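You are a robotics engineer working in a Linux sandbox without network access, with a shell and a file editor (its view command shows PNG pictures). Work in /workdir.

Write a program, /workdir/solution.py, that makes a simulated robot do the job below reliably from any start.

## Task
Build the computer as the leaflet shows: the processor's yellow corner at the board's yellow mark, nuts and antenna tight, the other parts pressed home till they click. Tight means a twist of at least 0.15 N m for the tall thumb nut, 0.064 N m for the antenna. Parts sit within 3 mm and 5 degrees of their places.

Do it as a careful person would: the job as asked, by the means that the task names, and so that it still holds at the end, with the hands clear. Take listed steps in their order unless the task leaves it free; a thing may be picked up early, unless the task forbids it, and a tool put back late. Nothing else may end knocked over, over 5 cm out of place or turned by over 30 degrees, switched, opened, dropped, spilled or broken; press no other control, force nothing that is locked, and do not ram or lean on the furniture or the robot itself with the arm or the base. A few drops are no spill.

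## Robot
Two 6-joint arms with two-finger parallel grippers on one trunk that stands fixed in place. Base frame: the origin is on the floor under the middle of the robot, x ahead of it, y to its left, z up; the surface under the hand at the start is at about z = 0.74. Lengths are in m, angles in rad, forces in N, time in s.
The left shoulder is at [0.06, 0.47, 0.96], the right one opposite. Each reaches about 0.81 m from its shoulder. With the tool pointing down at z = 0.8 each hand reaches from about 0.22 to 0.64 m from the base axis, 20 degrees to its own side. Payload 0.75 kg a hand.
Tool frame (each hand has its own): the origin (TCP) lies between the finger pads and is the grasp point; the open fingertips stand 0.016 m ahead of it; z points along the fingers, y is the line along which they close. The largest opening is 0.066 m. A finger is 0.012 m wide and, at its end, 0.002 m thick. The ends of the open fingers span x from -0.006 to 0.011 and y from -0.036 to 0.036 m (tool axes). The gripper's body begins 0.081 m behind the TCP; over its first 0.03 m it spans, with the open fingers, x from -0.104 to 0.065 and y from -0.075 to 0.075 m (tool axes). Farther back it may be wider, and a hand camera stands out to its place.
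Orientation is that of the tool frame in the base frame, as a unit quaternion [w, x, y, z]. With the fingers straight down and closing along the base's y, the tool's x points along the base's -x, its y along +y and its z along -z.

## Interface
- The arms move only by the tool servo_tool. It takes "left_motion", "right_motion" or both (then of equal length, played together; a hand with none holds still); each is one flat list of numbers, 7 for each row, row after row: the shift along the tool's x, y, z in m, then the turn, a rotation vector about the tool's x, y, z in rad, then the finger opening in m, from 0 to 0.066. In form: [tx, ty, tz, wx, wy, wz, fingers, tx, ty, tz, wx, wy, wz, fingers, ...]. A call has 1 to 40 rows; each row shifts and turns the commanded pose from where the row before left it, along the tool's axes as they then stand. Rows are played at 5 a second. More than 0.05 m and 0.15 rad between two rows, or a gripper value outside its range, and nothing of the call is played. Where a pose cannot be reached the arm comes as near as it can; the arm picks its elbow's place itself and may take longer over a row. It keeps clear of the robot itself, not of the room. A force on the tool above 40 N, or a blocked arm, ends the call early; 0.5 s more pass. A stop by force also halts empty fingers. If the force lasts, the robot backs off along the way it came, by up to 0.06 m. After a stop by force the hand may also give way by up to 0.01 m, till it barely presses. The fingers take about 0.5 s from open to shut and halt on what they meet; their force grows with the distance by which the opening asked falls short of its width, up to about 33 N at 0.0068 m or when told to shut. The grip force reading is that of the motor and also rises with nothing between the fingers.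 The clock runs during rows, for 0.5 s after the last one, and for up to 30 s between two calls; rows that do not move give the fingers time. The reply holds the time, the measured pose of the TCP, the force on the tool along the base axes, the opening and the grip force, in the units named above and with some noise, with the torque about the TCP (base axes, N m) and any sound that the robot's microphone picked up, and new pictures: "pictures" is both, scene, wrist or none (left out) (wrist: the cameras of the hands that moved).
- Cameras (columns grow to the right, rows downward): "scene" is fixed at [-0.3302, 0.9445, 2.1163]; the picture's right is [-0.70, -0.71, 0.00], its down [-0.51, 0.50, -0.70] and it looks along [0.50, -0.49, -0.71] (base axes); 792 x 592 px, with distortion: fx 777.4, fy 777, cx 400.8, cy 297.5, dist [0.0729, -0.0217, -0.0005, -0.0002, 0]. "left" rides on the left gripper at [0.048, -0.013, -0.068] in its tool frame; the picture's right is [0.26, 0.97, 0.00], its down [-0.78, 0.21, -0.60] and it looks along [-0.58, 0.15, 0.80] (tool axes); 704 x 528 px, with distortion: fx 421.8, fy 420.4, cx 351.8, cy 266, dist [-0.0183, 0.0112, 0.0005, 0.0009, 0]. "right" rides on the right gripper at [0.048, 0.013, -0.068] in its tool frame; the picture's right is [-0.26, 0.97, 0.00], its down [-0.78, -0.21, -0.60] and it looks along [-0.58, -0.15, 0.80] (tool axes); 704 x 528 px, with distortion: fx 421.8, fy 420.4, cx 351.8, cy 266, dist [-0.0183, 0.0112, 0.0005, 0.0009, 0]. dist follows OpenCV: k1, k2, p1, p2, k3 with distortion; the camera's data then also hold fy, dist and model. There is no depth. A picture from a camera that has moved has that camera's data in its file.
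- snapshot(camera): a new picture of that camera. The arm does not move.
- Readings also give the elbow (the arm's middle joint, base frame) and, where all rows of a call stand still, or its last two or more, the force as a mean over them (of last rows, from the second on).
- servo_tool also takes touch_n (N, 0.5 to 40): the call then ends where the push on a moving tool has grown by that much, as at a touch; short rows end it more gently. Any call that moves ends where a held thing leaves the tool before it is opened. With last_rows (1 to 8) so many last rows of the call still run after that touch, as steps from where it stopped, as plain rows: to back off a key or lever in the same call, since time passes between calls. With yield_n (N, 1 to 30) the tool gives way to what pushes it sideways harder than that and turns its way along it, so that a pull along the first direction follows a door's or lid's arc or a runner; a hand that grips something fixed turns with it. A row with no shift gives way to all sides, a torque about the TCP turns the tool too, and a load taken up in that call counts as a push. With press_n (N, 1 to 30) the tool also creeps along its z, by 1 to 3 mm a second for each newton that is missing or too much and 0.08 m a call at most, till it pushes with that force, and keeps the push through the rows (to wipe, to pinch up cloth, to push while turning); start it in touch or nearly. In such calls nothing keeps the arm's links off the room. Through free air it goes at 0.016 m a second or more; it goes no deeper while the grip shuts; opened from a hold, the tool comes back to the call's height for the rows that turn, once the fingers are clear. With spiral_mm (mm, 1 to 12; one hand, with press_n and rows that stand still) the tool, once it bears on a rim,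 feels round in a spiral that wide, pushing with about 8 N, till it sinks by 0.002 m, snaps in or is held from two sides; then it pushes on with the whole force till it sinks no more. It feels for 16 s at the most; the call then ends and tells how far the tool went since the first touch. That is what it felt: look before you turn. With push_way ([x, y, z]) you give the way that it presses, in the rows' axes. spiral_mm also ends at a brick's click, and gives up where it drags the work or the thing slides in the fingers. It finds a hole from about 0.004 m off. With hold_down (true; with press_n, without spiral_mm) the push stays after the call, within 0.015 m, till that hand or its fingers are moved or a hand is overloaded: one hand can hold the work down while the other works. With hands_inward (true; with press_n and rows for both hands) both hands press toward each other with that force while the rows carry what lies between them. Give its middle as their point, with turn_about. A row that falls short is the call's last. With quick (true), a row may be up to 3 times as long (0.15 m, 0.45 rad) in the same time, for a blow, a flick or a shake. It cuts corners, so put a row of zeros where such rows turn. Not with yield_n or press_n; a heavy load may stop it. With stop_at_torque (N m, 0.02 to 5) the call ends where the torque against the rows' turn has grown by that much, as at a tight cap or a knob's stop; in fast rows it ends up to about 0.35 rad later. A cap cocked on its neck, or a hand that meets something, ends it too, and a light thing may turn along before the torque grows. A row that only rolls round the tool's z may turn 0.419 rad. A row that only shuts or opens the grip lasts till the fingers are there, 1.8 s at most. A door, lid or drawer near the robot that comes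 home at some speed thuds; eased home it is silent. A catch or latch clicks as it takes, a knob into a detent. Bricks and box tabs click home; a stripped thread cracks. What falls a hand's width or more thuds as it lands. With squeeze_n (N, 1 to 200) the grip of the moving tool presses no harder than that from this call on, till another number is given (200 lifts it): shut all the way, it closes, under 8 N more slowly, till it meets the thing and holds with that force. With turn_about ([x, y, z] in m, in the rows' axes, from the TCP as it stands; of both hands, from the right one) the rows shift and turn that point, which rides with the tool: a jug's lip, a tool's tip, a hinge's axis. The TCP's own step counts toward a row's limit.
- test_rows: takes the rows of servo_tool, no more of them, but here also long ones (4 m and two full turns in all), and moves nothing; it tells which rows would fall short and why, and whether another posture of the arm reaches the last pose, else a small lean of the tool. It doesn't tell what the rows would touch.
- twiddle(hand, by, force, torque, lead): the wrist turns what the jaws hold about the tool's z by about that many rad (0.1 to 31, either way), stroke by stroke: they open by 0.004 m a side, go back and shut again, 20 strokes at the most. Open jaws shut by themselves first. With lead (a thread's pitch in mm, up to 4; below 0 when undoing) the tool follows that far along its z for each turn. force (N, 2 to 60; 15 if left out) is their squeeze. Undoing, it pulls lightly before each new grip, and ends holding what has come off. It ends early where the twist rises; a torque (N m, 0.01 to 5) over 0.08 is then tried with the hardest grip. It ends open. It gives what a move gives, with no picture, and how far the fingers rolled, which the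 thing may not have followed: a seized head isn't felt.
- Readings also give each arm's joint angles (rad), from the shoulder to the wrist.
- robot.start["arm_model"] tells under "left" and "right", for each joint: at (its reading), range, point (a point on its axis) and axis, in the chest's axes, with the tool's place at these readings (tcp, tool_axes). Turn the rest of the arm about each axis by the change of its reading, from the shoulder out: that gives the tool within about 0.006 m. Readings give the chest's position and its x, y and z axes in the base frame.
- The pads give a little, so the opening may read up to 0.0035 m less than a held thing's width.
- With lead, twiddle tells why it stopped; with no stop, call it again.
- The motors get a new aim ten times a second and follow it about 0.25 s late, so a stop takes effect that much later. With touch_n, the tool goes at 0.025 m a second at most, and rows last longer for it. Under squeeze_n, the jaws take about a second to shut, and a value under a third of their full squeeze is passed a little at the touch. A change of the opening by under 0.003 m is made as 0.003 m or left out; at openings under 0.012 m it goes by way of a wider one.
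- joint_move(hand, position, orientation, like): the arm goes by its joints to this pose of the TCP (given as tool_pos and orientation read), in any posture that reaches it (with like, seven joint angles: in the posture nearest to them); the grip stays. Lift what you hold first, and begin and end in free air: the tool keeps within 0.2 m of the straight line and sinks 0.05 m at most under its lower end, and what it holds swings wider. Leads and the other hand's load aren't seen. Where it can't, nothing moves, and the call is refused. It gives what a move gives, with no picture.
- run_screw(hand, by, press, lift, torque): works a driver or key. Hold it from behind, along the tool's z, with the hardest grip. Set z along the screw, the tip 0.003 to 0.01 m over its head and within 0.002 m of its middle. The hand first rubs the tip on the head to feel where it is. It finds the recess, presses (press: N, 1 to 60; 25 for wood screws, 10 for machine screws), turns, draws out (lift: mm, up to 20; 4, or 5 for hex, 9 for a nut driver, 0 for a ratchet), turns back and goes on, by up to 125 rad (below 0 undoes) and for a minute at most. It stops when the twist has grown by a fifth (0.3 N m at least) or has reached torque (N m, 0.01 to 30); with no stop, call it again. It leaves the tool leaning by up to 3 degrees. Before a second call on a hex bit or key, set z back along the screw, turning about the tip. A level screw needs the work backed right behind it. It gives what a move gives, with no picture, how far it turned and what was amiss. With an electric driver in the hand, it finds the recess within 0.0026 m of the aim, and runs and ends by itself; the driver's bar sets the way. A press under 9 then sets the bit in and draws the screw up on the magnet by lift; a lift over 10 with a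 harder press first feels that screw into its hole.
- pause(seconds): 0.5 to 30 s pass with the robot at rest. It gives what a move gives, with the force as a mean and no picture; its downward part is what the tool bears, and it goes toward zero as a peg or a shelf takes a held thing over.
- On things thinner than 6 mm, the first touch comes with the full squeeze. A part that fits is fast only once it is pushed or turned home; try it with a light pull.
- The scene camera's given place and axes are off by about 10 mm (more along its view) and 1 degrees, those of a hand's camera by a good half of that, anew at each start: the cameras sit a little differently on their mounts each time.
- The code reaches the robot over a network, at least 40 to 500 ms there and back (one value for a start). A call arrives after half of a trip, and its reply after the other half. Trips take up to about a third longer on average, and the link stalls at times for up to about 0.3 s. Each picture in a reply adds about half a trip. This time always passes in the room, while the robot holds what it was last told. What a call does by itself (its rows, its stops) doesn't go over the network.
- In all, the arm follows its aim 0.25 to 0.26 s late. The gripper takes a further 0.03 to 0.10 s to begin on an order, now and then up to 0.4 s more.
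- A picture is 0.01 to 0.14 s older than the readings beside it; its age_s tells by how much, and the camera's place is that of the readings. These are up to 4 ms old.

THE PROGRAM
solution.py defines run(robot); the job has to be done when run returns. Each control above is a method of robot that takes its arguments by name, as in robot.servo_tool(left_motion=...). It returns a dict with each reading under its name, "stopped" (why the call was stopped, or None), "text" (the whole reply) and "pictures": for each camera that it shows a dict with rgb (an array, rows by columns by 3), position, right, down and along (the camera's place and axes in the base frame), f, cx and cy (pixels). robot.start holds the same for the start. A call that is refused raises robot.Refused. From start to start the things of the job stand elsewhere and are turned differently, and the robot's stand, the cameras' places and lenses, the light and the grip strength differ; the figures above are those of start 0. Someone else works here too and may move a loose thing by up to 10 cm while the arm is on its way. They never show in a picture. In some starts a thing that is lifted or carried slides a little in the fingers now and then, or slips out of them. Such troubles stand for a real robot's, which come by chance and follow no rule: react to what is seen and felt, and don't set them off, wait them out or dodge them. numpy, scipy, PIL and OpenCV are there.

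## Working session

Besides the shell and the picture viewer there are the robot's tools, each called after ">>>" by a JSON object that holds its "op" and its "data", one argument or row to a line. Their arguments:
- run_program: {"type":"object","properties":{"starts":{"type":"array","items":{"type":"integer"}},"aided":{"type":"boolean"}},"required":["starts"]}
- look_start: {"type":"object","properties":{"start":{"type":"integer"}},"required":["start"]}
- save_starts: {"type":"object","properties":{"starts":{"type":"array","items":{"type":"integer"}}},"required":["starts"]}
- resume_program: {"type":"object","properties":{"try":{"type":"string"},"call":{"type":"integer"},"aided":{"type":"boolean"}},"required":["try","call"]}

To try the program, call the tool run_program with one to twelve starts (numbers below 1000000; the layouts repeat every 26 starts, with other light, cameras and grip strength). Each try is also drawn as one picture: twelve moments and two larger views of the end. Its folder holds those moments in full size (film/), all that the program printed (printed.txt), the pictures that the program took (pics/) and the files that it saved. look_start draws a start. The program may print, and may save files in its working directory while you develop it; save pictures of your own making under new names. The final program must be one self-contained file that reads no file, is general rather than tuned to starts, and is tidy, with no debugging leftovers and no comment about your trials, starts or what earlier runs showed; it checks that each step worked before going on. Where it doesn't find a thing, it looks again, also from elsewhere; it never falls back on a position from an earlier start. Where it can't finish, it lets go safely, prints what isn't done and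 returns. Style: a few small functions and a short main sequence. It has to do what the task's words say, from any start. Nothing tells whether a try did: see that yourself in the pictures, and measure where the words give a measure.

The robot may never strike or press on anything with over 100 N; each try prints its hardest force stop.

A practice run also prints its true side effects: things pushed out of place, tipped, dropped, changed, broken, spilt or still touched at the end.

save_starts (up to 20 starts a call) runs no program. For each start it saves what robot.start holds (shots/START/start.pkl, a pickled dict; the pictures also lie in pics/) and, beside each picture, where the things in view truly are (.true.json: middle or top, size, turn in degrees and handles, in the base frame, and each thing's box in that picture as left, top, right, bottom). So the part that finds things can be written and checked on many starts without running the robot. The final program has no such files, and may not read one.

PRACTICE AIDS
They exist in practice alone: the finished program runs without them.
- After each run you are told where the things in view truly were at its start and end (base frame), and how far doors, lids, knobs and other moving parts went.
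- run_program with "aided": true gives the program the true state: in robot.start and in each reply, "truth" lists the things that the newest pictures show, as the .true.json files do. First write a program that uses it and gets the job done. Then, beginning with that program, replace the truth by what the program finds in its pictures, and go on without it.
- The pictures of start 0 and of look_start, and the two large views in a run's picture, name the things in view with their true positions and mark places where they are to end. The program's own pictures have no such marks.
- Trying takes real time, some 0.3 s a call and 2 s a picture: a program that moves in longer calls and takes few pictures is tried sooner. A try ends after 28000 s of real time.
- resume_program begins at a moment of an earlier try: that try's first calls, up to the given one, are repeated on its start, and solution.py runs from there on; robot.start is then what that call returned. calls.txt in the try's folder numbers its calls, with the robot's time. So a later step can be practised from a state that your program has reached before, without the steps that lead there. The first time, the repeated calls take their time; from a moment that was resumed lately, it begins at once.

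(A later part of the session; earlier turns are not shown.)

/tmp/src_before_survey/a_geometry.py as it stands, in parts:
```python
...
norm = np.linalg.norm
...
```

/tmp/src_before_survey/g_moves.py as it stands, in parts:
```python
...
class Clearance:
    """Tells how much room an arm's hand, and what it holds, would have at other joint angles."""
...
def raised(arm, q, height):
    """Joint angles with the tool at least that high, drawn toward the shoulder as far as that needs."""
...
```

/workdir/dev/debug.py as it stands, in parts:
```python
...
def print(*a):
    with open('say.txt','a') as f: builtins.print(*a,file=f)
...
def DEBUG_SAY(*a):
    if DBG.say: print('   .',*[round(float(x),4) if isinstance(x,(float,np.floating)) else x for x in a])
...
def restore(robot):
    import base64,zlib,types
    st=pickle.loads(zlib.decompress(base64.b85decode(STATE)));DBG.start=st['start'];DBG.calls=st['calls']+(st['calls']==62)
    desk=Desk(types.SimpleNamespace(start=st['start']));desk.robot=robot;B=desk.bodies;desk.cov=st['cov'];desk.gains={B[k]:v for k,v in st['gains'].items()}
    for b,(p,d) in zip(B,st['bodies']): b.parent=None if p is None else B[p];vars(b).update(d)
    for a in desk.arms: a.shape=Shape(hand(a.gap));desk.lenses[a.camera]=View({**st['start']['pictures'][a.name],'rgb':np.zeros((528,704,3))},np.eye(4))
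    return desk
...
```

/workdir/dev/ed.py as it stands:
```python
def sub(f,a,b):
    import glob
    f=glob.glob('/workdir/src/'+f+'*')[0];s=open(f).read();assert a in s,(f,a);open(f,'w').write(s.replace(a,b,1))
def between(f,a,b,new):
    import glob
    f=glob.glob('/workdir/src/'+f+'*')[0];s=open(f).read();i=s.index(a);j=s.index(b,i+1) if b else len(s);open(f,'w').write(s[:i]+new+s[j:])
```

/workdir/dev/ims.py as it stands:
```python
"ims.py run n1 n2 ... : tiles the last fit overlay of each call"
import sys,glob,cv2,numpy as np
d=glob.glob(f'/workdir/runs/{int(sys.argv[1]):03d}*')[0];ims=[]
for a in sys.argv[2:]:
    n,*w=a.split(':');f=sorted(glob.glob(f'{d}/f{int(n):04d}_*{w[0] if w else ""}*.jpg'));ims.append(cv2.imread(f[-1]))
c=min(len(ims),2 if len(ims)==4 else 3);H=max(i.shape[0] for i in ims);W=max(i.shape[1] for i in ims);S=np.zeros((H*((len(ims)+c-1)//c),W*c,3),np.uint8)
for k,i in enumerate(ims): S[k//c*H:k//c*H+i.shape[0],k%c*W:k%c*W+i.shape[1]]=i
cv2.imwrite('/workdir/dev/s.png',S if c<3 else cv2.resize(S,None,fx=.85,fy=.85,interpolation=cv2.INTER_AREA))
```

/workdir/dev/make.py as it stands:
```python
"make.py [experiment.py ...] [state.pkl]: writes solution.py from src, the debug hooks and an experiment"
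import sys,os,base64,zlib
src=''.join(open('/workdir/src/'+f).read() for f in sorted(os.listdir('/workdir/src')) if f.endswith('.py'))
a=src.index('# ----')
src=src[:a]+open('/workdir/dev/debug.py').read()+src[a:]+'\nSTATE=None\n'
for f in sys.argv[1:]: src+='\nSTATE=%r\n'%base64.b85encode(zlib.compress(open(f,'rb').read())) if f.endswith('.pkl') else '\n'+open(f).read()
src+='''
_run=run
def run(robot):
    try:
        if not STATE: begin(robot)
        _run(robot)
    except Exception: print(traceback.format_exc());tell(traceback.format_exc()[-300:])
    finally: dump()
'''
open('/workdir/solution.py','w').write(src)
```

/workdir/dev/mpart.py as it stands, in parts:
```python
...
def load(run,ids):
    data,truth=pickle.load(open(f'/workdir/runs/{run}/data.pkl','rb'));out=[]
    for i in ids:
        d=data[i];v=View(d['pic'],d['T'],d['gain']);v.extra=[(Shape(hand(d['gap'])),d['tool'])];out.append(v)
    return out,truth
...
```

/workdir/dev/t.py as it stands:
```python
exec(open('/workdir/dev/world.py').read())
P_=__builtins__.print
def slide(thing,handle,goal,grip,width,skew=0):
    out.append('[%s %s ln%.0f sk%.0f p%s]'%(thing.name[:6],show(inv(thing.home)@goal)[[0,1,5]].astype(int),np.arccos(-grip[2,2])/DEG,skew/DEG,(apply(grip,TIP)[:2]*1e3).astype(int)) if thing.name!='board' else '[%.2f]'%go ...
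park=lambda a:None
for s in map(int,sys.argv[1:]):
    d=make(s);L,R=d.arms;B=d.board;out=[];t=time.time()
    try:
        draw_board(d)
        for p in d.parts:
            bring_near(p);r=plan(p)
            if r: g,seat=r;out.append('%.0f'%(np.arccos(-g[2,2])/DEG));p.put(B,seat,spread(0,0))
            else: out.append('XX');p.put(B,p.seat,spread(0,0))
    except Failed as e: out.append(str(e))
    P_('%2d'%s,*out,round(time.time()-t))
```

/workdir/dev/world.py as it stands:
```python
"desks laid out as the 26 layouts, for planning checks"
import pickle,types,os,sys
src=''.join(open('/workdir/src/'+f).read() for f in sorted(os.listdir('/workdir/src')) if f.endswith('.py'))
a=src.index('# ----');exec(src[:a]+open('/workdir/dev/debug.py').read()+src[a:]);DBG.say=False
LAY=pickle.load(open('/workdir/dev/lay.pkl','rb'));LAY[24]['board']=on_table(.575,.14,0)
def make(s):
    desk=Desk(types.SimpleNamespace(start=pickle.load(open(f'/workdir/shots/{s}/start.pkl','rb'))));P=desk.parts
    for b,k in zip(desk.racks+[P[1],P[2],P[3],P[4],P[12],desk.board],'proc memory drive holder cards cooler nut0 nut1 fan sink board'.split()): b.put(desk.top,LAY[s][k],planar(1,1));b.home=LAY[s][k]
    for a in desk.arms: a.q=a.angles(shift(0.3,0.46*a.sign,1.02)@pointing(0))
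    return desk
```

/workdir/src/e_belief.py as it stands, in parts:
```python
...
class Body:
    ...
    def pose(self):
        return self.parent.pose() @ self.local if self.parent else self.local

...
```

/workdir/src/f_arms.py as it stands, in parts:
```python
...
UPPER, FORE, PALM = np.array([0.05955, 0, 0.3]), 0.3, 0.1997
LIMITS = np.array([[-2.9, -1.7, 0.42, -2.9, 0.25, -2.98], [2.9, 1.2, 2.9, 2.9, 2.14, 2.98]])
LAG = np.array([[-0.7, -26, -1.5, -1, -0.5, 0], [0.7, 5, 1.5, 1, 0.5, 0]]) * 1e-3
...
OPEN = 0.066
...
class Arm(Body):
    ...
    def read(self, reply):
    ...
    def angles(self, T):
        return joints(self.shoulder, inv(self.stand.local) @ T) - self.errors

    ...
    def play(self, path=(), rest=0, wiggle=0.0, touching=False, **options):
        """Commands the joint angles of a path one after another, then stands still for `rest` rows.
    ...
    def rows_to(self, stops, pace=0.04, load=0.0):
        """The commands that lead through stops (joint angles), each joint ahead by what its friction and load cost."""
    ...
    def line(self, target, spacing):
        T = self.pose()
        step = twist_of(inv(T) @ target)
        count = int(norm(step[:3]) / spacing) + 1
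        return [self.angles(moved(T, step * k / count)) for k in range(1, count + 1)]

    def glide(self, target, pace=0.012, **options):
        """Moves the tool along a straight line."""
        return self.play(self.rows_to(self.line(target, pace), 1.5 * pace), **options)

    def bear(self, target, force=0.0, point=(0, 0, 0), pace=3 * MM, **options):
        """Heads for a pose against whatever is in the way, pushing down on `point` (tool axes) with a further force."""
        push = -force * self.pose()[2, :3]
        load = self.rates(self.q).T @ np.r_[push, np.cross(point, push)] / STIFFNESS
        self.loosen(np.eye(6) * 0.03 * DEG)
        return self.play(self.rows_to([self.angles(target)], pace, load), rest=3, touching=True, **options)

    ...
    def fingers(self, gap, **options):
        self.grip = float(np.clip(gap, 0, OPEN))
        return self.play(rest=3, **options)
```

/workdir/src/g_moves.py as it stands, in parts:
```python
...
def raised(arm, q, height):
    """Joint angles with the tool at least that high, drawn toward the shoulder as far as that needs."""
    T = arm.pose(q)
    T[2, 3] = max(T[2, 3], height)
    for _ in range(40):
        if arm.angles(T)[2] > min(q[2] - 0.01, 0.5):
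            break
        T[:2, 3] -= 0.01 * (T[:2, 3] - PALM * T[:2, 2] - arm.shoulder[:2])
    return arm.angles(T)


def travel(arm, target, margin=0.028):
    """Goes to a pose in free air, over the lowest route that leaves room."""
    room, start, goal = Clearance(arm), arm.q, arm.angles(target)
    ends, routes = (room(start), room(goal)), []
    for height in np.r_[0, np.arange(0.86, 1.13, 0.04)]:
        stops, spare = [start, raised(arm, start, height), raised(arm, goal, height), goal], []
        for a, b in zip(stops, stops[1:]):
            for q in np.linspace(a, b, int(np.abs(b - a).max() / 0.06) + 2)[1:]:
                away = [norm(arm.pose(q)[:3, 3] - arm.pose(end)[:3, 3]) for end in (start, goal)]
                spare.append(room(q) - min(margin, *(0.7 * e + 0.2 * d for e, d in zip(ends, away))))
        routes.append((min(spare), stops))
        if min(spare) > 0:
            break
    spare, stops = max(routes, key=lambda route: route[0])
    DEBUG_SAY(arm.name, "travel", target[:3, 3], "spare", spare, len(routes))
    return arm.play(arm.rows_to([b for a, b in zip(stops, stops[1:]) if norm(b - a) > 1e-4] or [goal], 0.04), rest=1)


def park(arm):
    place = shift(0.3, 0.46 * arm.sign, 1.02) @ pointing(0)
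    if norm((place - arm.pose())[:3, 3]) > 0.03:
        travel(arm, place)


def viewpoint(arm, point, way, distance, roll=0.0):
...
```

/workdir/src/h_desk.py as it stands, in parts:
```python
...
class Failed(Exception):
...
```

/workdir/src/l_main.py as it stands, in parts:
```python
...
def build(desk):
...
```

View /workdir/runs/027_start32/film.png

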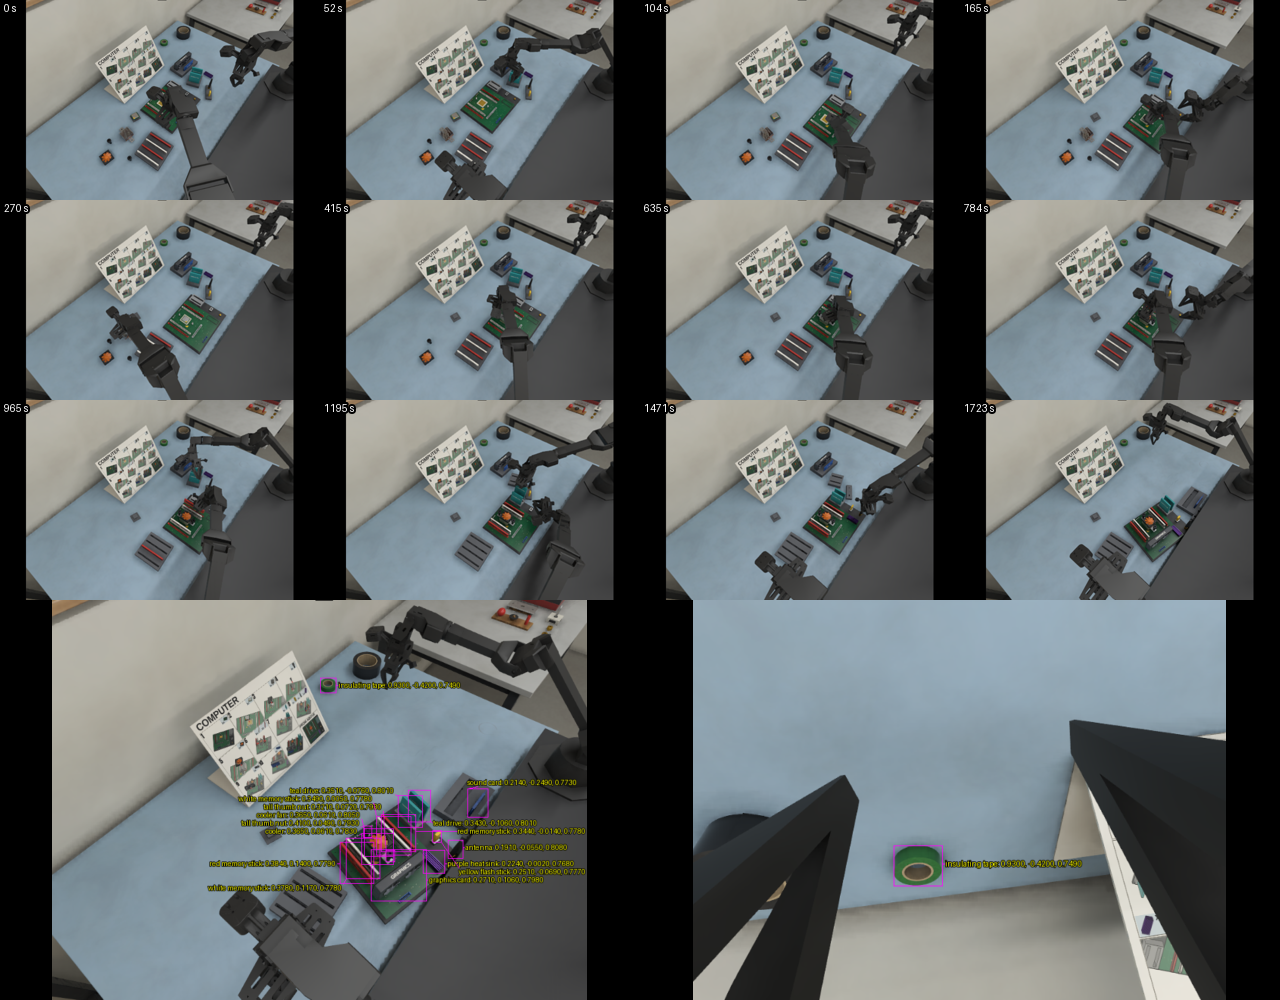

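```bash
cd /workdir && grep -v "travel\|watch\|kept\|recognise" runs/027_start32/say.txt | cut -c1-200 | head -120
```

```text
   . ===== graphics card
   . move card rack 0.9217 [ -0.   -9.4  49.   15.7  15.7 -89. ] 0.0 [  0.   0.   0.   0.   0. -12.]
   . fit 885 right card rack 0.57 900 u 3.3 [ 2.1  1.9 -0.1  0.2 -0.  -0.1]
   . fit 885 right card rack 0.55 900 u 1.1 [ 2.1  1.9 -0.2  0.2 -0.  -0.1]
   . fit 887 right card rack 0.53 804 u 1.8 [ 0.4 -0.1 -0.1  0.1  0.1 -0.1]
   . fit 887 right card rack 0.52 804 u 1.6 [ 0.4 -0.1 -0.2  0.1  0.1 -0.1]
   . at grip [-0.7 -0.9  1.3  0.1  0.  -0. ]
shut # 898 p [ 625.5 -316.   792.6] lag [ 0.  2.  5. -1. -2.  1.] F [-15.   -1.2   1.7] gap 7.1
drag # 899 p [ 627.6 -310.5  792.5] lag [  7. -12.  26.  -3. -11.  31.] F [18.5  0.6  4.3] gap 7.3
drag # 900 p [ 623.9 -306.1  792.4] lag [  5. -12.  20.  -5.  -2.  31.] F [17.3  1.4  3.3] gap 7.3
   . fit 904 right card rack 0.62 865 u 1.1 [-0.5  1.6  0.  -0.   0.   2.8]
   . fit 904 right card rack 0.62 865 u 0.6 [-0.5  1.6  0.   0.   0.   2.8]
   . slid card rack [-0.8  3.  -0.1 -0.1  0.   3.1] from home [-0.2  3.1 -0.1 -0.1  0.  -8.9]
   . plan [-12.5  -7.1  71.3  27.4 -27.4  86.9] 0.0 [ 0.07  1.08  0.72  0.62  1.21 -1.43] [ 1.05  0.64  1.54  0.63  0.5  -0.98]
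   . fit 906 right card rack 0.74 599 u 1.2 [-0.   0.2 -0.2 -0.  -0.1  0.2]
   . fit 908 right card rack 0.67 710 u 0.8 [ 0.1  0.2 -0.1 -0.   0.  -0.1]
   . at grip [ 0.6 -0.   0.2  0.1 -0.  -0.2]
shut # 914 p [ 673.1 -314.8  815.7] lag [ 1.  5. -1. -0.  1.  0.] F [-14.2  -1.6   2.5] gap 26.7
  ! 916 servo_tool {} stopped in row 4 (right hand): the force on the tool passed its limit at 40 N (the readings are from after the stop); the commanded pose is now the measured one []
   . fit 918 right board 0.41 320 u 0.6 [-0.7 -0.   0.2  0.   0.  -0. ]
   . fit 918 right board 0.42 319 u 0.2 [-1.   1.  -0.1 -0.  -0.  -0. ]
   . fit 918 right graphics card 0.67 547 u 0.3 [ 0.2 -0.1 -0.1 -0.1 -0.1 -0.2]
  > 918 [ 353.6 -380.2   29.3   -1.2    5.9  -12.7] [ 354.4 -380.3   28.9   -1.3    5.9  -12.8] [0.   0.67] F [-3.2 -0.4 -1.8] true z 46 [5.2 0.8 0.4] 6
  ! 919 servo_tool {} stopped in row 5 (right hand): the force on the tool passed its limit at 40 N (the readings are from after the stop); the commanded pose is now the measured one []
   . fit 920 right board 0.4 394 u 0.9 [-0.5  0.1 -0.1 -0.   0.   0. ]
   . fit 920 right board 0.4 395 u 0.3 [-0.5 -0.6 -0.1 -0.   0.  -0. ]
   . fit 920 right graphics card 0.69 561 u 0.3 [-0.   0.1  0.   0.2  0.  -0. ]
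  > 920 [ 340.1 -374.5    9.9   -1.8    7.7  -12.5] [ 340.7 -375.2    9.5   -1.7    7.7  -12.6] [0.   0.69] F [-26.5  -1.7  -2.5] true z 26 [5.4 0.9 0.2] 8
  ! 921 servo_tool {} stopped in row 18 (right hand): the force on the tool passed its limit at 49 N (the readings are from after the stop); the commanded pose is now the measured one ["right hand out
  ! 922 servo_tool {} None ["right hand out of reach, approached as far as the arm can: row 9 (row 9: the arm would meet the robot's body; short by 0.024 m and 0.017 rad)", 'heard: thud, thud']
   . fit 925 left board 0.08 900 u 2.4 [ 0.7  3.1 -2.3  0.3  0.2  0.2]
   . fit 925 left board 0.72 900 u 4.3 [-27.2  13.7  -0.3   0.1  -0.  -15. ]
   . fit 925 left graphics card 0.21 734 u 2.1 [-0.   2.3  1.1  1.2  0.1 -0.5]
   . fit 925 left graphics card 0.61 628 u 3.0 [-0.9 -1.9 10.6  0.5  1.5 -2.7]
   . fit 926 right board 0.67 232 u 1.8 [-0.3  1.3  0.8  0.1  0.1 -0.4]
   . fit 926 right graphics card 0.89 568 u 3.5 [-0.1  1.1 -1.8  0.2  0.6  0.1]
  > 926 [-22.4  -4.1  -0.4  -1.2   2.5  -0.2] [  7.  -41.3   9.1  -0.9   4.4  12.1] [0.   0.61 0.89] F [-15.7 -10.4   0. ] true z 29 [ 6.6  0.5 -0.9] 4
   . fit 932 left board 0.66 569 u 1.2 [ 0.1 -0.2  0.2 -0.  -0.   0.1]
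   . fit 932 left graphics card 0.65 722 u 1.6 [-0.4 -0.3  0.3  0.3  0.4  0.2]
   . fit 932 left graphics card 0.64 722 u 0.4 [-0.4 -0.2  0.3  0.3  0.4  0.3]
   . fit 933 right board 0.72 480 u 1.9 [-0.1  0.2  0.6 -0.  -0.1 -0.2]
   . fit 933 right graphics card 0.86 566 u 2.5 [-0.1 -0.3 -0.8 -0.2  0.4 -0.7]
  > 933 [-0.3  0.6  1.1 -0.2 -0.2  0.3] [-0.7  0.   0.4  0.   0.7 -0.2] [0.   0.65 0.86] F [ 0.4 -0.6  5.6] true z 21 [ 6.   0.2 -1.4] 0
press 5 # 934 p [274.7 100.1 821.7] lag [ 2. 19.  7. -9.  2.  1.] F [-0.2 -5.2  7.7] gap 27.4
press 11 # 935 p [274.4 100.3 821.4] lag [-0. 35. 13.  4.  9. -1.] F [-1.1 -3.2 11.8] gap 27.4
press 17 # 936 p [274.4 100.  821.1] lag [-0. 52. 17. -2. 15.  9.] F [-0.7 -4.7 18.7] gap 27.4
  ! 937 servo_tool {} None ['heard: snap']
press 22 # 937 p [275.3  99.3 820.5] lag [ 1. 65. 21.  2. 20. -7.] F [ 0.  -4.1 23. ] gap 27.1
   . fit 941 left board 0.53 900 u 1.5 [ 0.3  0.1  0.1 -0.   0.   0.2]
   . fit 941 left board 0.55 900 u 0.9 [ 0.4  0.4  0.2 -0.  -0.   0.4]
   . fit 941 left graphics card 0.66 774 u 1.9 [ 0.8  0.   0.5  0.2 -0.7  1.6]
   . fit 942 right board 0.67 900 u 2.5 [-0.9  0.8 -0.6  0.  -0.1 -0.2]
   . fit 942 right graphics card 0.58 485 u 0.8 [-0.1 -0.1  0.2 -0.3 -0.1 -0.2]
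  > 942 [-0.4 -0.6 -0.9 -0.2  1.1 -1.2] [ 0.3 -0.7 -0.2 -0.3  0.3  0.2] [0.   0.66 0.58] F [ 1.   0.7 -7. ] true z 20 [ 6.5 -0.2 -1.1] 0
   . ===== sound card
   . plan [ -0.   -4.2  51.6  19.6 -19.6  88.4] 0.0 [ 0.16  0.92  1.07  0.47  1.04 -1.38] [ 1.29  0.85  1.15  0.01  0.71 -0.  ]
   . fit 945 right card rack 0.01 456 u 0.1 [ 0.1 -0.   0.   0.  -0.  -0. ]
   . fit 945 right card rack 0.01 448 u 0.4 [-2.3 -1.6 -0.  -0.   0.   1.7]
945 mishap I have lost the card rack
   . fit 953 right board 0.0 0 u 0.0 [0. 0. 0. 0. 0. 0.]
   . fit 953 right processor stand 0.0 0 u 0.0 [0. 0. 0. 0. 0. 0.]
   . fit 953 right memory rack 0.0 0 u 0.0 [0. 0. 0. 0. 0. 0.]
   . fit 953 right drive rack 0.01 32 u 0.0 [ 0.  0.  0.  0. -0.  0.]
   . fit 953 right holder 0.0 0 u 0.0 [0. 0. 0. 0. 0. 0.]
   . fit 955 right board 0.0 0 u 0.0 [0. 0. 0. 0. 0. 0.]
   . fit 955 right processor stand 0.0 0 u 0.0 [0. 0. 0. 0. 0. 0.]
   . fit 955 right memory rack 0.0 0 u 0.0 [0. 0. 0. 0. 0. 0.]
   . fit 955 right drive rack 0.0 124 u 0.0 [ 0. -0.  0. -0. -0. -0.]
   . fit 955 right holder 0.0 0 u 0.0 [0. 0. 0. 0. 0. 0.]
   . fit 957 right board 0.0 0 u 0.0 [0. 0. 0. 0. 0. 0.]
   . fit 957 right processor stand 0.0 0 u 0.0 [0. 0. 0. 0. 0. 0.]
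   . fit 957 right memory rack 0.0 0 u 0.0 [0. 0. 0. 0. 0. 0.]
   . fit 957 right drive rack 0.01 68 u 0.0 [-0.  0.  0.  0.  0.  0.]
   . fit 957 right holder 0.0 0 u 0.0 [0. 0. 0. 0. 0. 0.]
   . fit 957 right card rack 0.2 312 u 1.5 [-11.1  -5.3   0.6  -0.   -0.    0.2]
   . fit 957 right card rack 0.2 320 u 2.1 [ 11.1 -12.5  -1.7  -0.1  -0.1   0.3]
   . fit 957 right card rack 0.13 300 u 1.0 [ 0.3 -7.9 -0.1 -0.  -0.  -1.8]
   . fit 957 right card rack 0.12 295 u 2.1 [ 2.2 13.  -1.3  0.1 -0.  10. ]
   . fit 959 right board 0.0 0 u 0.0 [0. 0. 0. 0. 0. 0.]
   . fit 959 right processor stand 0.0 0 u 0.0 [0. 0. 0. 0. 0. 0.]
   . fit 959 right memory rack 0.0 0 u 0.0 [0. 0. 0. 0. 0. 0.]
   . fit 959 right drive rack 0.01 100 u 0.0 [-0. -0. -0. -0.  0. -0.]
   . fit 959 right holder 0.0 0 u 0.0 [0. 0. 0. 0. 0. 0.]
   . fit 959 right card rack 0.14 303 u 1.6 [12.2  5.1  0.9  0.1 -0.1  2.2]
   . fit 959 right card rack 0.16 290 u 1.7 [-14.    0.7  -0.3   0.    0.   -2.7]
   . fit 961 right board 0.78 91 u 1.9 [ 4.3  0.6 -0.4  0.  -0.2 -0.2]
   . fit 961 right processor stand 0.53 22 u 0.3 [ 0.1 -0.2 -0.4 -0.   0.  -0. ]
   . fit 961 right memory rack 0.0 0 u 0.0 [0. 0. 0. 0. 0. 0.]
   . fit 961 right drive rack 0.01 219 u 0.0 [ 0. -0.  0. -0. -0. -0.]
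   . fit 961 right holder 0.0 0 u 0.1 [-0.1  0.  -0.   0.   0.   0. ]
   . fit 963 right board 0.0 0 u 0.0 [0. 0. 0. 0. 0. 0.]
   . fit 963 right processor stand 0.0 0 u 0.0 [0. 0. 0. 0. 0. 0.]
   . fit 963 right memory rack 0.0 0 u 0.0 [0. 0. 0. 0. 0. 0.]
   . fit 963 right drive rack 0.0 6 u 0.0 [-0.  0. -0.  0.  0. -0.]
   . fit 963 right holder 0.0 0 u 0.0 [0. 0. 0. 0. 0. 0.]
   . fit 963 right card rack 0.14 318 u 1.2 [-2.6  3.9  0.5  0.  -0.   8.2]
   . fit 965 right board 0.0 0 u 0.0 [0. 0. 0. 0. 0. 0.]
   . fit 965 right processor stand 0.0 0 u 0.0 [0. 0. 0. 0. 0. 0.]
   . fit 965 right memory rack 0.0 0 u 0.0 [0. 0. 0. 0. 0. 0.]
   . fit 965 right drive rack 0.01 176 u 0.0 [ 0.1 -0.   0.  -0.  -0.  -0. ]
   . fit 965 right holder 0.67 3 u 0.2 [-0.1 -0.4 -0.  -0.   0.  -0. ]
   . fit 967 right board 0.61 700 u 1.0 [-1.9 -0.4  0.   0.   0.1  0.2]
   . fit 967 right processor stand 0.0 0 u 0.0 [0. 0. 0. 0. 0. 0.]
   . fit 967 right memory rack 0.0 0 u 0.0 [0. 0. 0. 0. 0. 0.]
   . fit 967 right drive rack 0.02 189 u 0.2 [-0.2  0.1 -0.   0.   0.  -0. ]
   . fit 967 right holder 0.03 90 u 0.1 [-0.2  0.   0.   0.   0.  -0. ]
   . fit 969 right board 0.0 0 u 0.0 [0. 0. 0. 0. 0. 0.]
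   . fit 969 right processor stand 0.0 0 u 0.0 [0. 0. 0. 0. 0. 0.]
   . fit 969 right memory rack 0.0 0 u 0.0 [0. 0. 0. 0. 0. 0.]
   . fit 969 right drive rack 0.0 0 u 0.0 [0. 0. 0. 0. 0. 0.]
   . fit 969 right holder 0.0 0 u 0.0 [0. 0. 0. 0. 0. 0.]
Traceback (most recent call last):
  File "solution.py", line 1540, in persist
    return step(*arguments)
  File "solution.py", line 1523, in install
    pick(part, grip)
    ~~~~^^^^^^^^^^^^
  File "solution.py", line 1257, in pick
    reach_for(part, up(grip, 2 * MM * by_lid), part.width + 0.018)
    ~~~~~~~~~^^^^^^^^^^^^^^^^^^^^^^^^^^^^^^^^^^^^^^^^^^^^^^^^^^^^^
```

```bash
cd /workdir && python3 dev/ims.py 27 908 918:graphics 920:graphics 926:graphics && python3 - <<'E'
import pickle,numpy as np
np.set_printoptions(precision=3,suppress=True,linewidth=200)
D=pickle.load(open('runs/027_start32/log.pkl','rb'))['log']
for l in D:
    if 912<=l['n']<=922:
        s='right';r=l['r'];k=1
        print(l['n'],len(l['args'].get(s+'_motion',[]))//7,l['q'][k],'F',r[s+'_ft_force'],'gap',r[s+'_finger_gap'],np.array(r[s+'_tool_pos'])*1e3,(r['stopped'] or '')[:20])
print([l for l in D if l['n']==921][0]['r']['text'][:900])
E
```

```text
912 3 [ 0.074  1.083  0.724  0.625  1.208 -1.442] F [-14.8, -1.4, 3.0] gap 0.0448 [ 668.4 -315.8  814.4] 
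913 3 [ 0.074  1.083  0.724  0.625  1.207 -1.443] F [-14.3, -0.4, 1.4] gap 0.0267 [ 668.4 -315.7  814.3] 
914 2 [ 0.074  1.083  0.724  0.625  1.207 -1.442] F [-14.2, -1.6, 2.5] gap 0.0267 [ 668.5 -315.7  814.3] 
915 11 [ 0.074  1.067  0.685  0.604  1.281 -1.384] F [-0.7, -0.3, -11.2] gap 0.0267 [ 664.6 -316.5  833.4] 
916 23 [ 0.074  1.065  0.588  0.586  1.426 -1.293] F [7.7, 1.2, -0.5] gap 0.0267 [ 655.8 -316.5  862.3] stopped in row 4 (ri
917 0 [ 0.074  1.067  0.593  0.586  1.421 -1.295] F [-3.9, -0.4, -1.2] gap 0.0267 [ 655.6 -316.5  859.7] 
918 1 [ 0.074  1.067  0.593  0.586  1.421 -1.295] F [-3.2, -0.4, -1.8] gap 0.0267 [ 655.5 -316.5  859.5] 
919 40 [ 0.086  1.043  0.703  0.59   1.373 -1.319] F [-27.1, -2.6, -2.1] gap 0.0267 [ 643.3 -310.7  840.6] stopped in row 5 (ri
920 1 [ 0.086  1.045  0.7    0.588  1.374 -1.318] F [-26.5, -1.7, -2.5] gap 0.0267 [ 643.5 -311.1  840.2] 
921 35 [ 0.379  0.04   2.517  0.707  0.423 -1.712] F [-9.6, -3.3, 0.9] gap 0.0282 [ 305.4 -314.9  821. ] stopped in row 18 (r
922 15 [ 1.056  0.212  2.264  0.824  0.332 -1.169] F [1.3, -10.9, 1.1] gap 0.0272 [ 209.6 -108.6  829. ] 
clock: 1622.5
left_tool_pos: [0.2759, 0.1615, 0.8447]
left_orientation: [0.046, -0.083, 0.837, -0.539]
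left_ft_force: [0.3, 0.2, 2.1]
left_torque: [0.21, 0.01, -0.01]
left_finger_gap: 0.0189
left_finger_force: 0.0
left_joint angles: [0.616, 0.354, 0.0, 2.571, 2.281, 0.997, -1.377]
left_elbow: [0.1909, 0.3769, 1.2209]
right_tool_pos: [0.3054, -0.3149, 0.821]
right_orientation: [0.163, -0.656, 0.732, 0.085]
right_ft_force: [-9.6, -3.3, 0.9]
right_torque: [0.03, -0.26, -0.14]
right_finger_gap: 0.0282
right_finger_force: 23.7
right_joint angles: [0.379, 0.038, 0.0, 2.517, 0.707, 0.424, -1.712]
right_elbow: [0.1261, -0.4441, 1.257]
right hand out of reach, approached as far as the arm can: row 18 (row 18: the arm would meet the robot's body; short by 0.014 m and 0.017 rad)
right joints allow a turn about the tool's z of: [4.712, -1.222]
chest position: [-0.0001, -0.0002, 0.9601]
chest axes: [
```

View /workdir/dev/s.png

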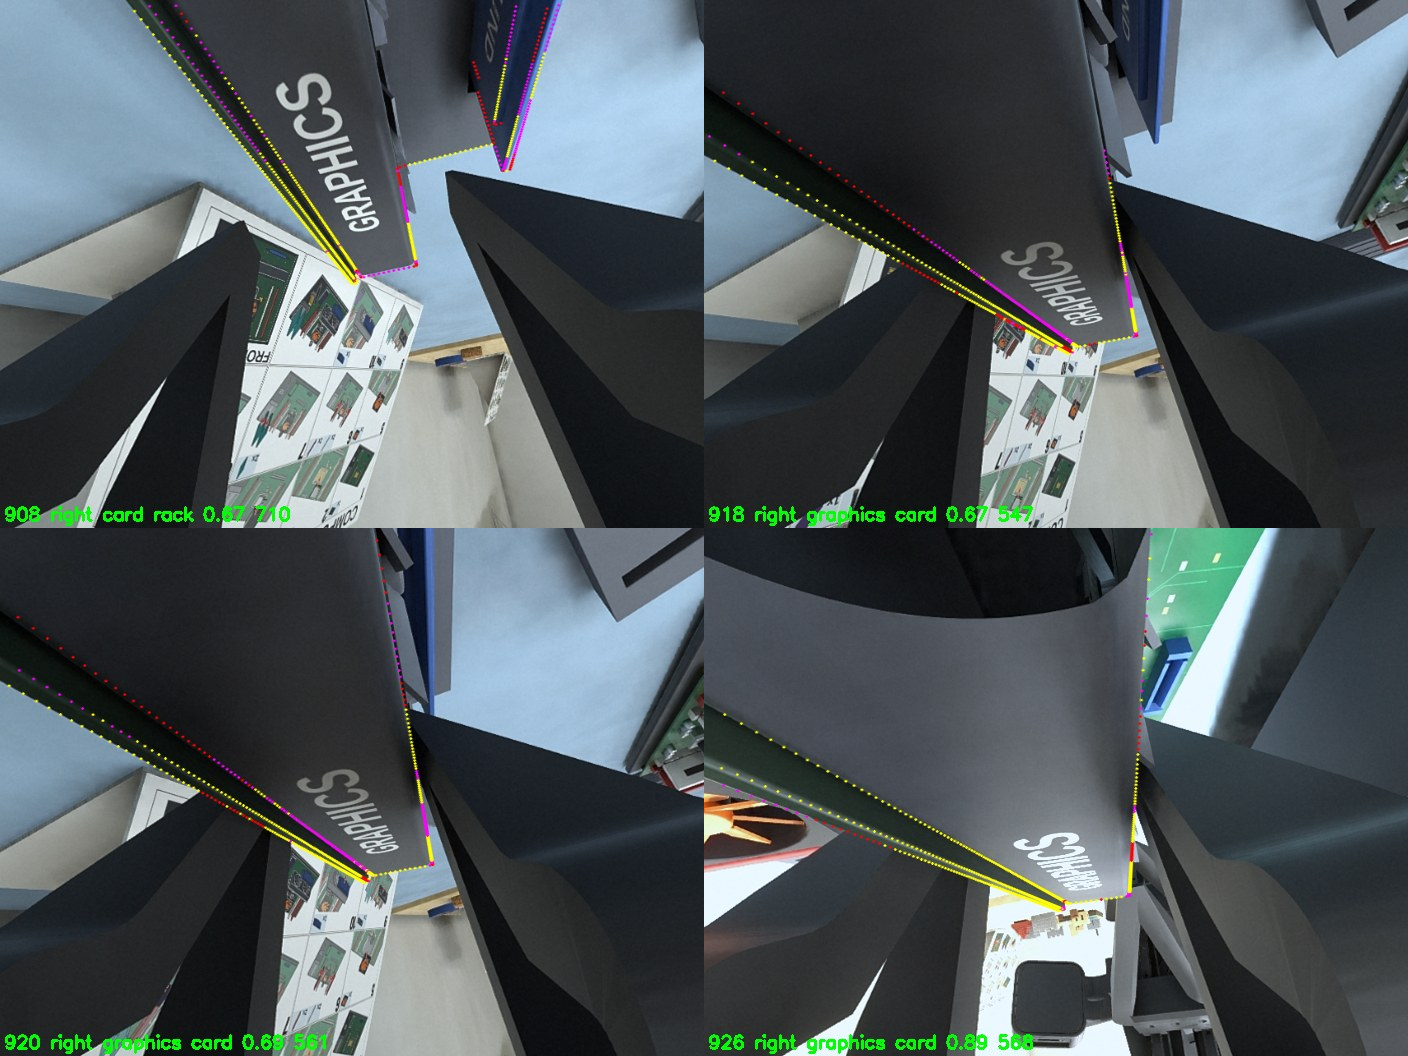

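```bash
cd /workdir && python3 - <<'E'
exec(open('/workdir/dev/ed.py').read())
between('f','    def glide(','    def bear(','''    def glide(self, target, pace=0.012):
        """Moves the tool along a straight line."""
        if self.play(self.rows_to(self.line(target, pace), 1.5 * pace))["stopped"]:
            raise Failed("something has stopped the " + self.name + " hand")

''')
sub('g','min(q[2] - 0.01, 0.5)','min(q[2] - 0.01, 0.75)')
between('g','def travel(','def park(','''def route(arm, goal, margin=0.033):
    """The stops of the lowest way to the joint angles `goal` that leaves room."""
    room, start = Clearance(arm), arm.q
    ends, routes = (room(start), room(goal)), []
    for height in np.r_[0, np.arange(0.86, 1.13, 0.04)]:
        stops, spare = [start, raised(arm, start, height), raised(arm, goal, height), goal], []
        for a, b in zip(stops, stops[1:]):
            for q in np.linspace(a, b, int(np.abs(b - a).max() / 0.06) + 2)[1:]:
                away = [norm(arm.pose(q)[:3, 3] - arm.pose(end)[:3, 3]) for end in (start, goal)]
                spare.append(room(q) - min(margin, *(0.7 * e + 0.2 * d for e, d in zip(ends, away))))
        routes.append((min(spare), stops))
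        if min(spare) > 0:
            break
    spare, stops = max(routes, key=lambda route: route[0])
    DEBUG_SAY(arm.name, "travel", arm.pose(goal)[:3, 3], "spare", spare, len(routes))
    return [b for a, b in zip(stops, stops[1:]) if norm(b - a) > 1e-4] or [goal]


def travel(arm, target):
    """Goes to a pose in free air, and more slowly again if the arm is stopped on the way."""
    for pace in (0.04, 0.015, 0.008):
        reply = arm.play(arm.rows_to(route(arm, arm.angles(target)), pace), rest=1)
        if not reply["stopped"] and norm((target - arm.pose())[:3, 3]) < 0.03:
            return
    raise Failed("the " + arm.name + " arm does not get through")


''')
sub('f','[[-2.9, -1.7, 0.42,','[[-2.9, -1.7, 0.52,')
E
cat dev/mpart.py | head -60; (time python3 dev/t.py 0 1 2 3 4 5 6 7 8 9 10 11 12) > /tmp/a.txt 2>&1 & python3 dev/t.py 13 14 15 16 17 18 19 20 21 22 23 24 25 > /tmp/b.txt; wait; cat /tmp/a.txt /tmp/b.txt
```

```text
import sys
exec(open('/workdir/dev/lib.py').read())
import inspect
PAR={};CNT={}
def F(x):
    fr=sys._getframe(1)
    while fr.f_code.co_name.startswith('<'): fr=fr.f_back
    k=f'{fr.f_code.co_name}.{fr.f_lineno%100}.{fr.f_lasti}={x}'
    return PAR.setdefault(k,x)
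def at(s,x=0,y=0,z=0): return [k.placed(shift(x*MM,y*MM,z*MM)) for k in s]
def tpose(truth,*words):
    ts=[t for t in truth if any(w in t['name'] if len(w)>6 or w!='cooler' else t['name']=='cooler' for w in words)]
    return on_table(*np.mean([t['centre'] for t in ts],0)[:2],(ts[0]['yaw']+90)*DEG)
def fitgroup(builder,views,T0,iters=8,free=spread(1.5,.5),first=spread(np.array([6,6,2]),np.array([.7,.7,2])),sig=3,show=2,cols=2,crop=True):
    def build(P):
        PAR.update(P);return [Shape(builder())]
    build({});P=dict(PAR);sh=build(P)[0];obs=[]
    for v in views:
        t0=getattr(v,'T0',T0)
        T=search(v,[(sh,t0)]+v.extra,first)
        obs.append(dict(view=v,T=[T],extra=v.extra,free=lambda o:[free]))
    bundle(build,P,obs,iters,{k:sig for k in P},reach=(8,6,5,4,3,2.5,2,1.5))
    sh=build(P)[0];ims=[]
    for o in obs:
        v=o['view'];print((twist_of(inv(getattr(v,'T0',T0))@o['T'][0])/np.repeat([MM,DEG],3)).round(1))
        px=v.pixels(apply(inv(v.T)@o['T'][0],sh.corners));lo=np.clip(px.min(0)-25,0,v.size);hi=np.clip(px.max(0)+25,0,v.size)
        s=min(3,440/(hi-lo).max())
        ims.append(overlay(v,[(sh,o['T'][0])]+v.extra,[0],s,(*lo,*hi)))
    tile(ims,cols)
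    # colours
    acc={}
    for o in obs:
        v=o['view'];g=np.stack(np.meshgrid(*[np.arange(2,n-2,2.) for n in v.size]),-1).reshape(-1,2)
        keys=sorted({tuple(s.colour) for s in sh.solids})
        near,col,own=render(v,[(sh,o['T'][0])]+v.extra,g)
        for k in keys:
            f=col.sum(1)/sum(k);m=(own==0)&(norm(col/f[:,None]-k,axis=1)<.01)&(f<=1.001)&(f>.5)
            if m.sum()>10: acc.setdefault(k,[]).append(np.median(v.rgb[np.int32(g[m,1]),np.int32(g[m,0])]/f[m,None],0))
    for k,a in acc.items(): print(np.int32(k),"seen",np.median(a,0).round(),end="; ")
    return obs
def load(run,ids):
    data,truth=pickle.load(open(f'/workdir/runs/{run}/data.pkl','rb'));out=[]
    for i in ids:
        d=data[i];v=View(d['pic'],d['T'],d['gain']);v.extra=[(Shape(hand(d['gap'])),d['tool'])];out.append(v)
    return out,truth
def load5(ids):
    L=pickle.load(open('/workdir/runs/005_start0/log.pkl','rb'));L=[l for l in L if l['r'].get('pictures')]
    return L
 0 [0.45] 30 40 15 0 15 15 0 20 0 25 15 0 10 0 [card r [-19  -1 -18] ln35 sk-10 p[0 0]] 40 30 3
 1 [0.44] 25 20 10 5 15 5 0 5 0 30 25 5 10 0 [card r [-20  -1 -12] ln30 sk-10 p[0 0]] 45 35 3
 2 [holder [  4 -49   0] ln5 sk0 p[0 0]] [0.45] 20 35 15 10 40 15 0 20 0 20 15 0 10 0 [card r [-19  -3 -12] ln30 sk-10 p[  0 -43]] 40 30 3
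 3 [holder [-21 -45   0] ln10 sk0 p[0 0]] [0.40] 15 [cooler [-16  11  24] ln50 sk16 p[ 0 21]] 45 15 5 25 20 5 25 5 5 0 5 0 5 [card r [-19   4 -18] ln20 sk-10 p[0 0]] 25 15 3
 4 [0.45] 40 25 15 5 15 10 0 20 0 20 15 5 10 0 35 30 3
 5 [0.40] 20 20 10 0 25 15 0 20 0 5 0 5 0 0 [card r [-18   8 -30] ln15 sk-10 p[0 0]] 30 [card r [-18   8   0] ln10 sk0 p[0 0]] 10 3
 6 [0.40] 25 15 15 0 10 20 5 25 0 5 5 5 0 0 [card r [  0   0 -12] ln25 sk-10 p[0 0]] 30 20 3
 7 [0.45] 35 30 15 0 35 10 5 15 5 20 15 0 0 0 [card r [-35  18 -30] ln20 sk-16 p[ 0 43]] 35 [card r [-17   9 -18] ln15 sk0 p[0 0]] 30 4
 8 [holder [-24 -26   0] ln5 sk0 p[0 0]] [0.44] 40 25 5 5 15 10 10 15 10 30 20 5 15 5 [card r [-19   5 -36] ln40 sk-25 p[0 0]] 45 [card r [-19   5 -24] ln30 sk0 p[  0 -43]] 35 3
 9 [0.45] 40 55 15 0 20 15 5 20 5 25 15 5 10 0 [card r [-19   2 -30] ln35 sk-16 p[0 0]] 35 [card r [-19   2 -12] ln25 sk0 p[  0 -43]] 30 3
10 [holder [ 14 -58   0] ln5 sk0 p[0 0]] [0.45] 25 10 10 0 15 10 5 15 5 35 25 5 10 0 45 35 3
11 [holder [  0 -20   0] ln5 sk0 p[0 0]] [0.40] 15 15 15 0 25 20 0 20 0 5 0 0 5 0 [card r [-20   0 -12] ln25 sk-10 p[0 0]] 30 20 3
12 [0.44] 15 [cooler [-16  11 -18] ln45 sk-16 p[-21   0]] 40 15 5 25 15 5 20 5 20 15 5 5 0 50 30 3

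real	0m39.461s
user	0m39.011s
sys	0m0.083s
13 [holder [ 25 -42   0] ln5 sk0 p[0 0]] [0.40] 30 35 15 10 40 15 0 20 0 10 5 0 0 0 [card r [-19  -1 -18] ln35 sk-10 p[0 0]] 35 20 3
14 [holder [ 20 -77 -20] ln5 sk0 p[0 0]] [0.40] 20 35 10 0 15 15 0 20 0 5 0 0 0 5 [card r [-18   6 -36] ln25 sk-16 p[0 0]] 30 [card r [-18   6 -12] ln20 sk0 p[0 0]] 20 4
15 [0.40] 25 25 15 5 45 15 5 25 5 15 15 5 0 0 [card r [-22 -28 -36] ln45 sk-25 p[0 0]] 50 [card r [-22 -28 -24] ln30 sk0 p[  0 -43]] 30 3
16 [0.44] 50 25 0 5 25 5 0 5 0 35 25 5 15 0 [card r [-20   0 -12] ln30 sk-10 p[0 0]] 40 35 3
17 [holder [-19 -46   0] ln5 sk0 p[0 0]] [0.45] 10 50 15 10 20 20 10 25 5 20 15 0 15 0 [card r [-20   0 -12] ln25 sk-10 p[0 0]] 35 30 3
18 [holder [  6 -18   0] ln5 sk0 p[0 0]] [0.45] 25 30 15 10 35 15 0 15 0 20 15 5 5 0 [card r [-19  -2 -18] ln30 sk-10 p[  0 -43]] 40 30 2
19 [0.45] 10 15 10 0 15 10 5 10 5 30 25 5 15 0 [card r [-20   1 -12] ln25 sk-10 p[0 0]] 40 35 3
20 [holder [ 25 -43 -20] ln5 sk0 p[0 0]] [0.45] 20 45 15 10 40 15 0 20 0 20 15 5 5 0 [card r [-20   0 -12] ln25 sk-10 p[0 0]] 35 30 3
21 [0.45] 25 20 10 0 15 15 0 20 0 20 15 0 5 0 [card r [-20   1 -18] ln35 sk-10 p[0 0]] 40 30 3
22 [holder [  7 -29   0] ln5 sk0 p[0 0]] [0.44] 30 15 10 5 45 10 5 10 5 35 25 5 15 0 [card r [  0   0 -12] ln30 sk-10 p[  0 -43]] 45 35 3
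23 [holder [-20 -66   0] ln10 sk0 p[0 0]] [0.40] 20 20 20 5 40 20 0 20 0 10 5 5 0 5 [card r [-20   0 -42] ln45 sk-25 p[0 0]] 50 [card r [-40   0 -18] ln30 sk0 p[  0 -43]] 30 4
24 [holder [-24 -31  20] ln5 sk0 p[0 0]] [0.44] 20 [cooler [-16  11 -18] ln45 sk-10 p[-21   0]] 40 10 5 30 5 0 10 0 35 25 10 20 5 45 35 3
25 [holder [ -7 -29   0] ln5 sk0 p[0 0]] [0.44] 40 25 10 5 25 5 0 5 0 30 20 5 15 0 [card r [-19   6 -30] ln35 sk-16 p[0 0]] 45 [card r [-19   6 -12] ln30 sk0 p[0 0]] 35 3
```

```bash
cd /workdir && python3 dev/ims.py 27 925:graphics 932:graphics 941:graphics 904
```

```text
(no output)
```

View /workdir/dev/s.png

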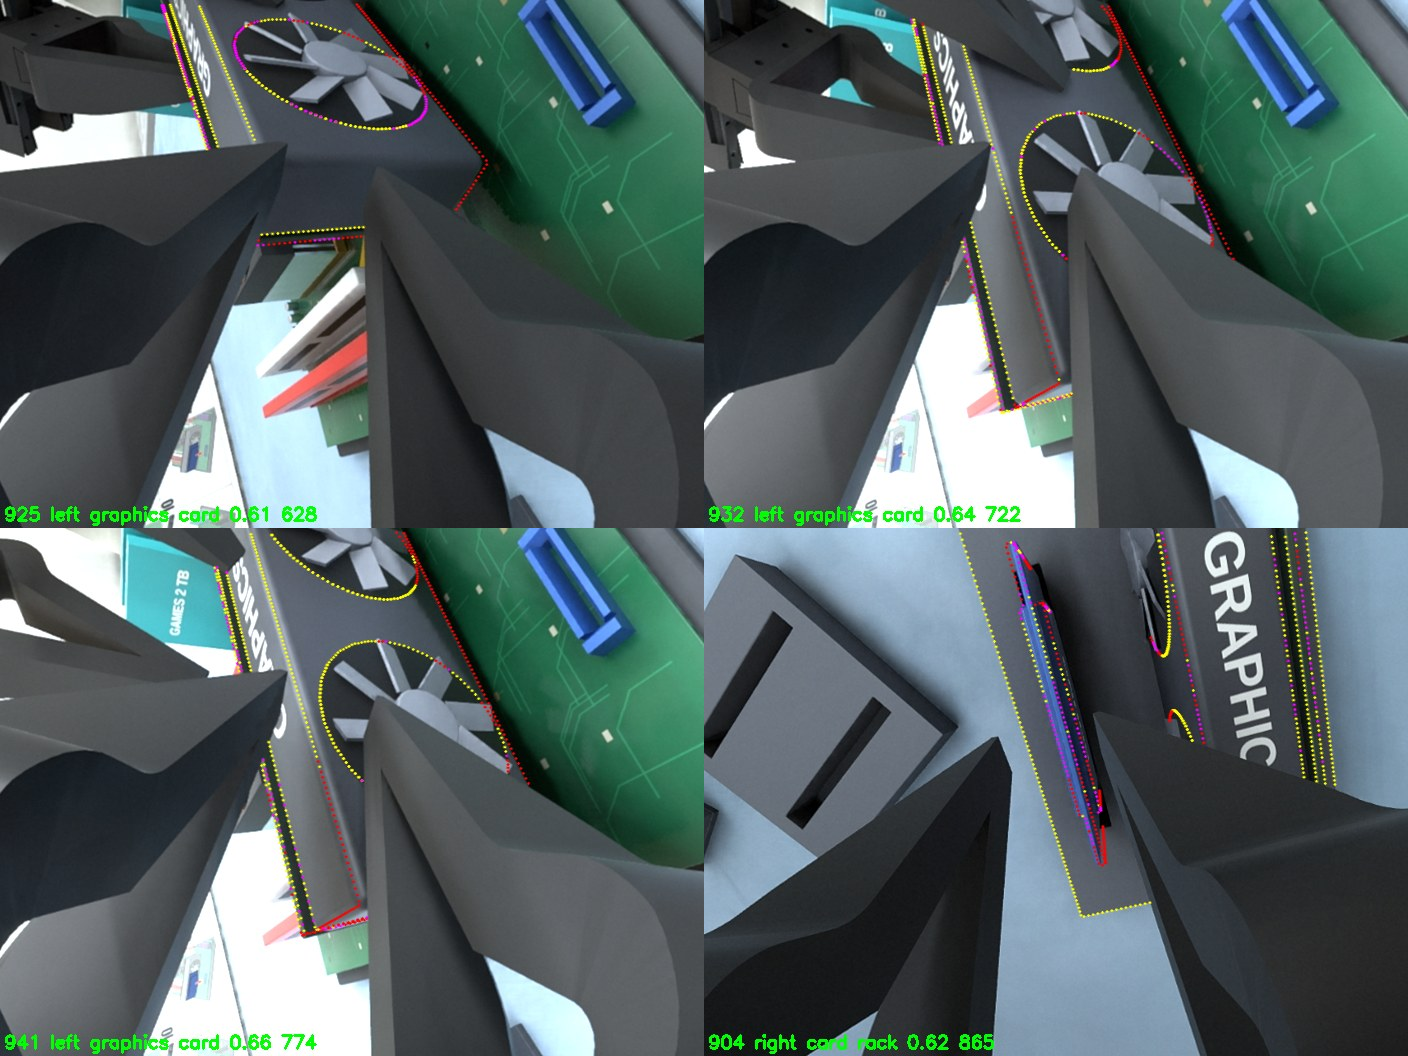

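```bash
cd /workdir && python3 - <<'E'
exec(open('/workdir/dev/ed.py').read())
sub('g','''        travel(arm, place)
''','''        travel(arm, place)
        arm.fingers(OPEN)
''')
E
cat > dev/xb.py <<'E'
def run(robot):
    desk=restore(robot)
    if desk.left.gap<.06 and desk.left.pose()[2,3]>1: desk.left.fingers(OPEN)
    build(desk)
E
python3 dev/make.py dev/xb.py runs/026_start32/k883.pkl
cat > dev/say.sh <<'E'
grep -v " fit \|travel\|watch\|kept\|recognise\|stroke\|^drag\|^press\|^shut\|at grip\|stop_at_torque" /workdir/runs/$1*/say.txt | cut -c1-${2:-180}
E
chmod +x dev/say.sh
```

```text
(no output)
```

>>> {"op": "resume_program", "data": {
  "try": "026_start32",
  "call": 883,
  "aided": true
}}

```text
start 32: the program ran to its end; ended at 1765 s after 106 calls; force stops 2, the hardest at 40 N; side effects: none; picture: runs/028_start32/film.png
truly, at the start (base frame, m): processor middle [0.645, 0.212, 0.759], turned -108.0 degrees; cooler middle [0.605, 0.324, 0.754], turned -96.0 degrees; tall thumb nut middle [0.641, 0.413, 0.76], turned -113.0 degrees; tall thumb nut middle [0.49, 0.41, 0.76], turned -116.0 degrees; cooler fan middle [0.594, 0.478, 0.748], turned -100.0 degrees; red memory stick middle [0.422, 0.313, 0.763], turned -85.0 degrees; white memory stick middle [0.419, 0.351, 0.763], turned -85.0 degrees; white memory stick middle [0.426, 0.276, 0.763], turned -85.0 degrees; red memory stick middle [0.429, 0.238, 0.763], turned -85.0 degrees; graphics card middle [0.67, -0.311, 0.782], turned -93.0 degrees; sound card middle [0.621, -0.308, 0.773], turned -93.0 degrees; teal drive middle [0.515, -0.223, 0.794], turned -72.0 degrees; teal drive middle [0.53, -0.268, 0.794], turned -72.0 degrees; purple heat sink middle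 [0.476, -0.349, 0.748], turned -92.0 degrees; yellow flash stick middle [0.38, -0.195, 0.77], turned -58.0 degrees; antenna middle [0.412, -0.246, 0.801], turned -58.0 degrees
truly, at the end (base frame, m): cooler middle [0.393, 0.044, 0.783], turned -89.0 degrees; tall thumb nut middle [0.347, 0.044, 0.793], turned -157.0 degrees; tall thumb nut middle [0.439, 0.045, 0.793], turned 112.0 degrees; cooler fan middle [0.393, 0.044, 0.805], turned -88.0 degrees; red memory stick middle [0.39, 0.125, 0.779], turned -89.0 degrees; white memory stick middle [0.39, 0.102, 0.778], turned -89.0 degrees; white memory stick middle [0.392, -0.014, 0.778], turned 91.0 degrees; red memory stick middle [0.392, -0.037, 0.778], turned 91.0 degrees; graphics card middle [0.29, 0.063, 0.798], turned -90.0 degrees; sound card middle [0.242, 0.078, 0.788], turned -89.0 degrees; teal drive middle [0.415, -0.091, 0.801], turned -89.0 degrees; teal drive middle [0.415, -0.122, 0.801], turned -89.0 degrees; purple heat sink middle [0.272, -0.053, 0.768], turned -89.0 degrees; yellow flash stick middle [0.315, -0.111, 0.777], turned -89.0 degrees; antenna middle [0.255, -0.112, 0.808], turned -45.0 degrees; memory holder middle [0.422, 0.296, 0.75], turned -85.0 degrees
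calls 989 pictures 27 clock 1765.0 cpu 11
```

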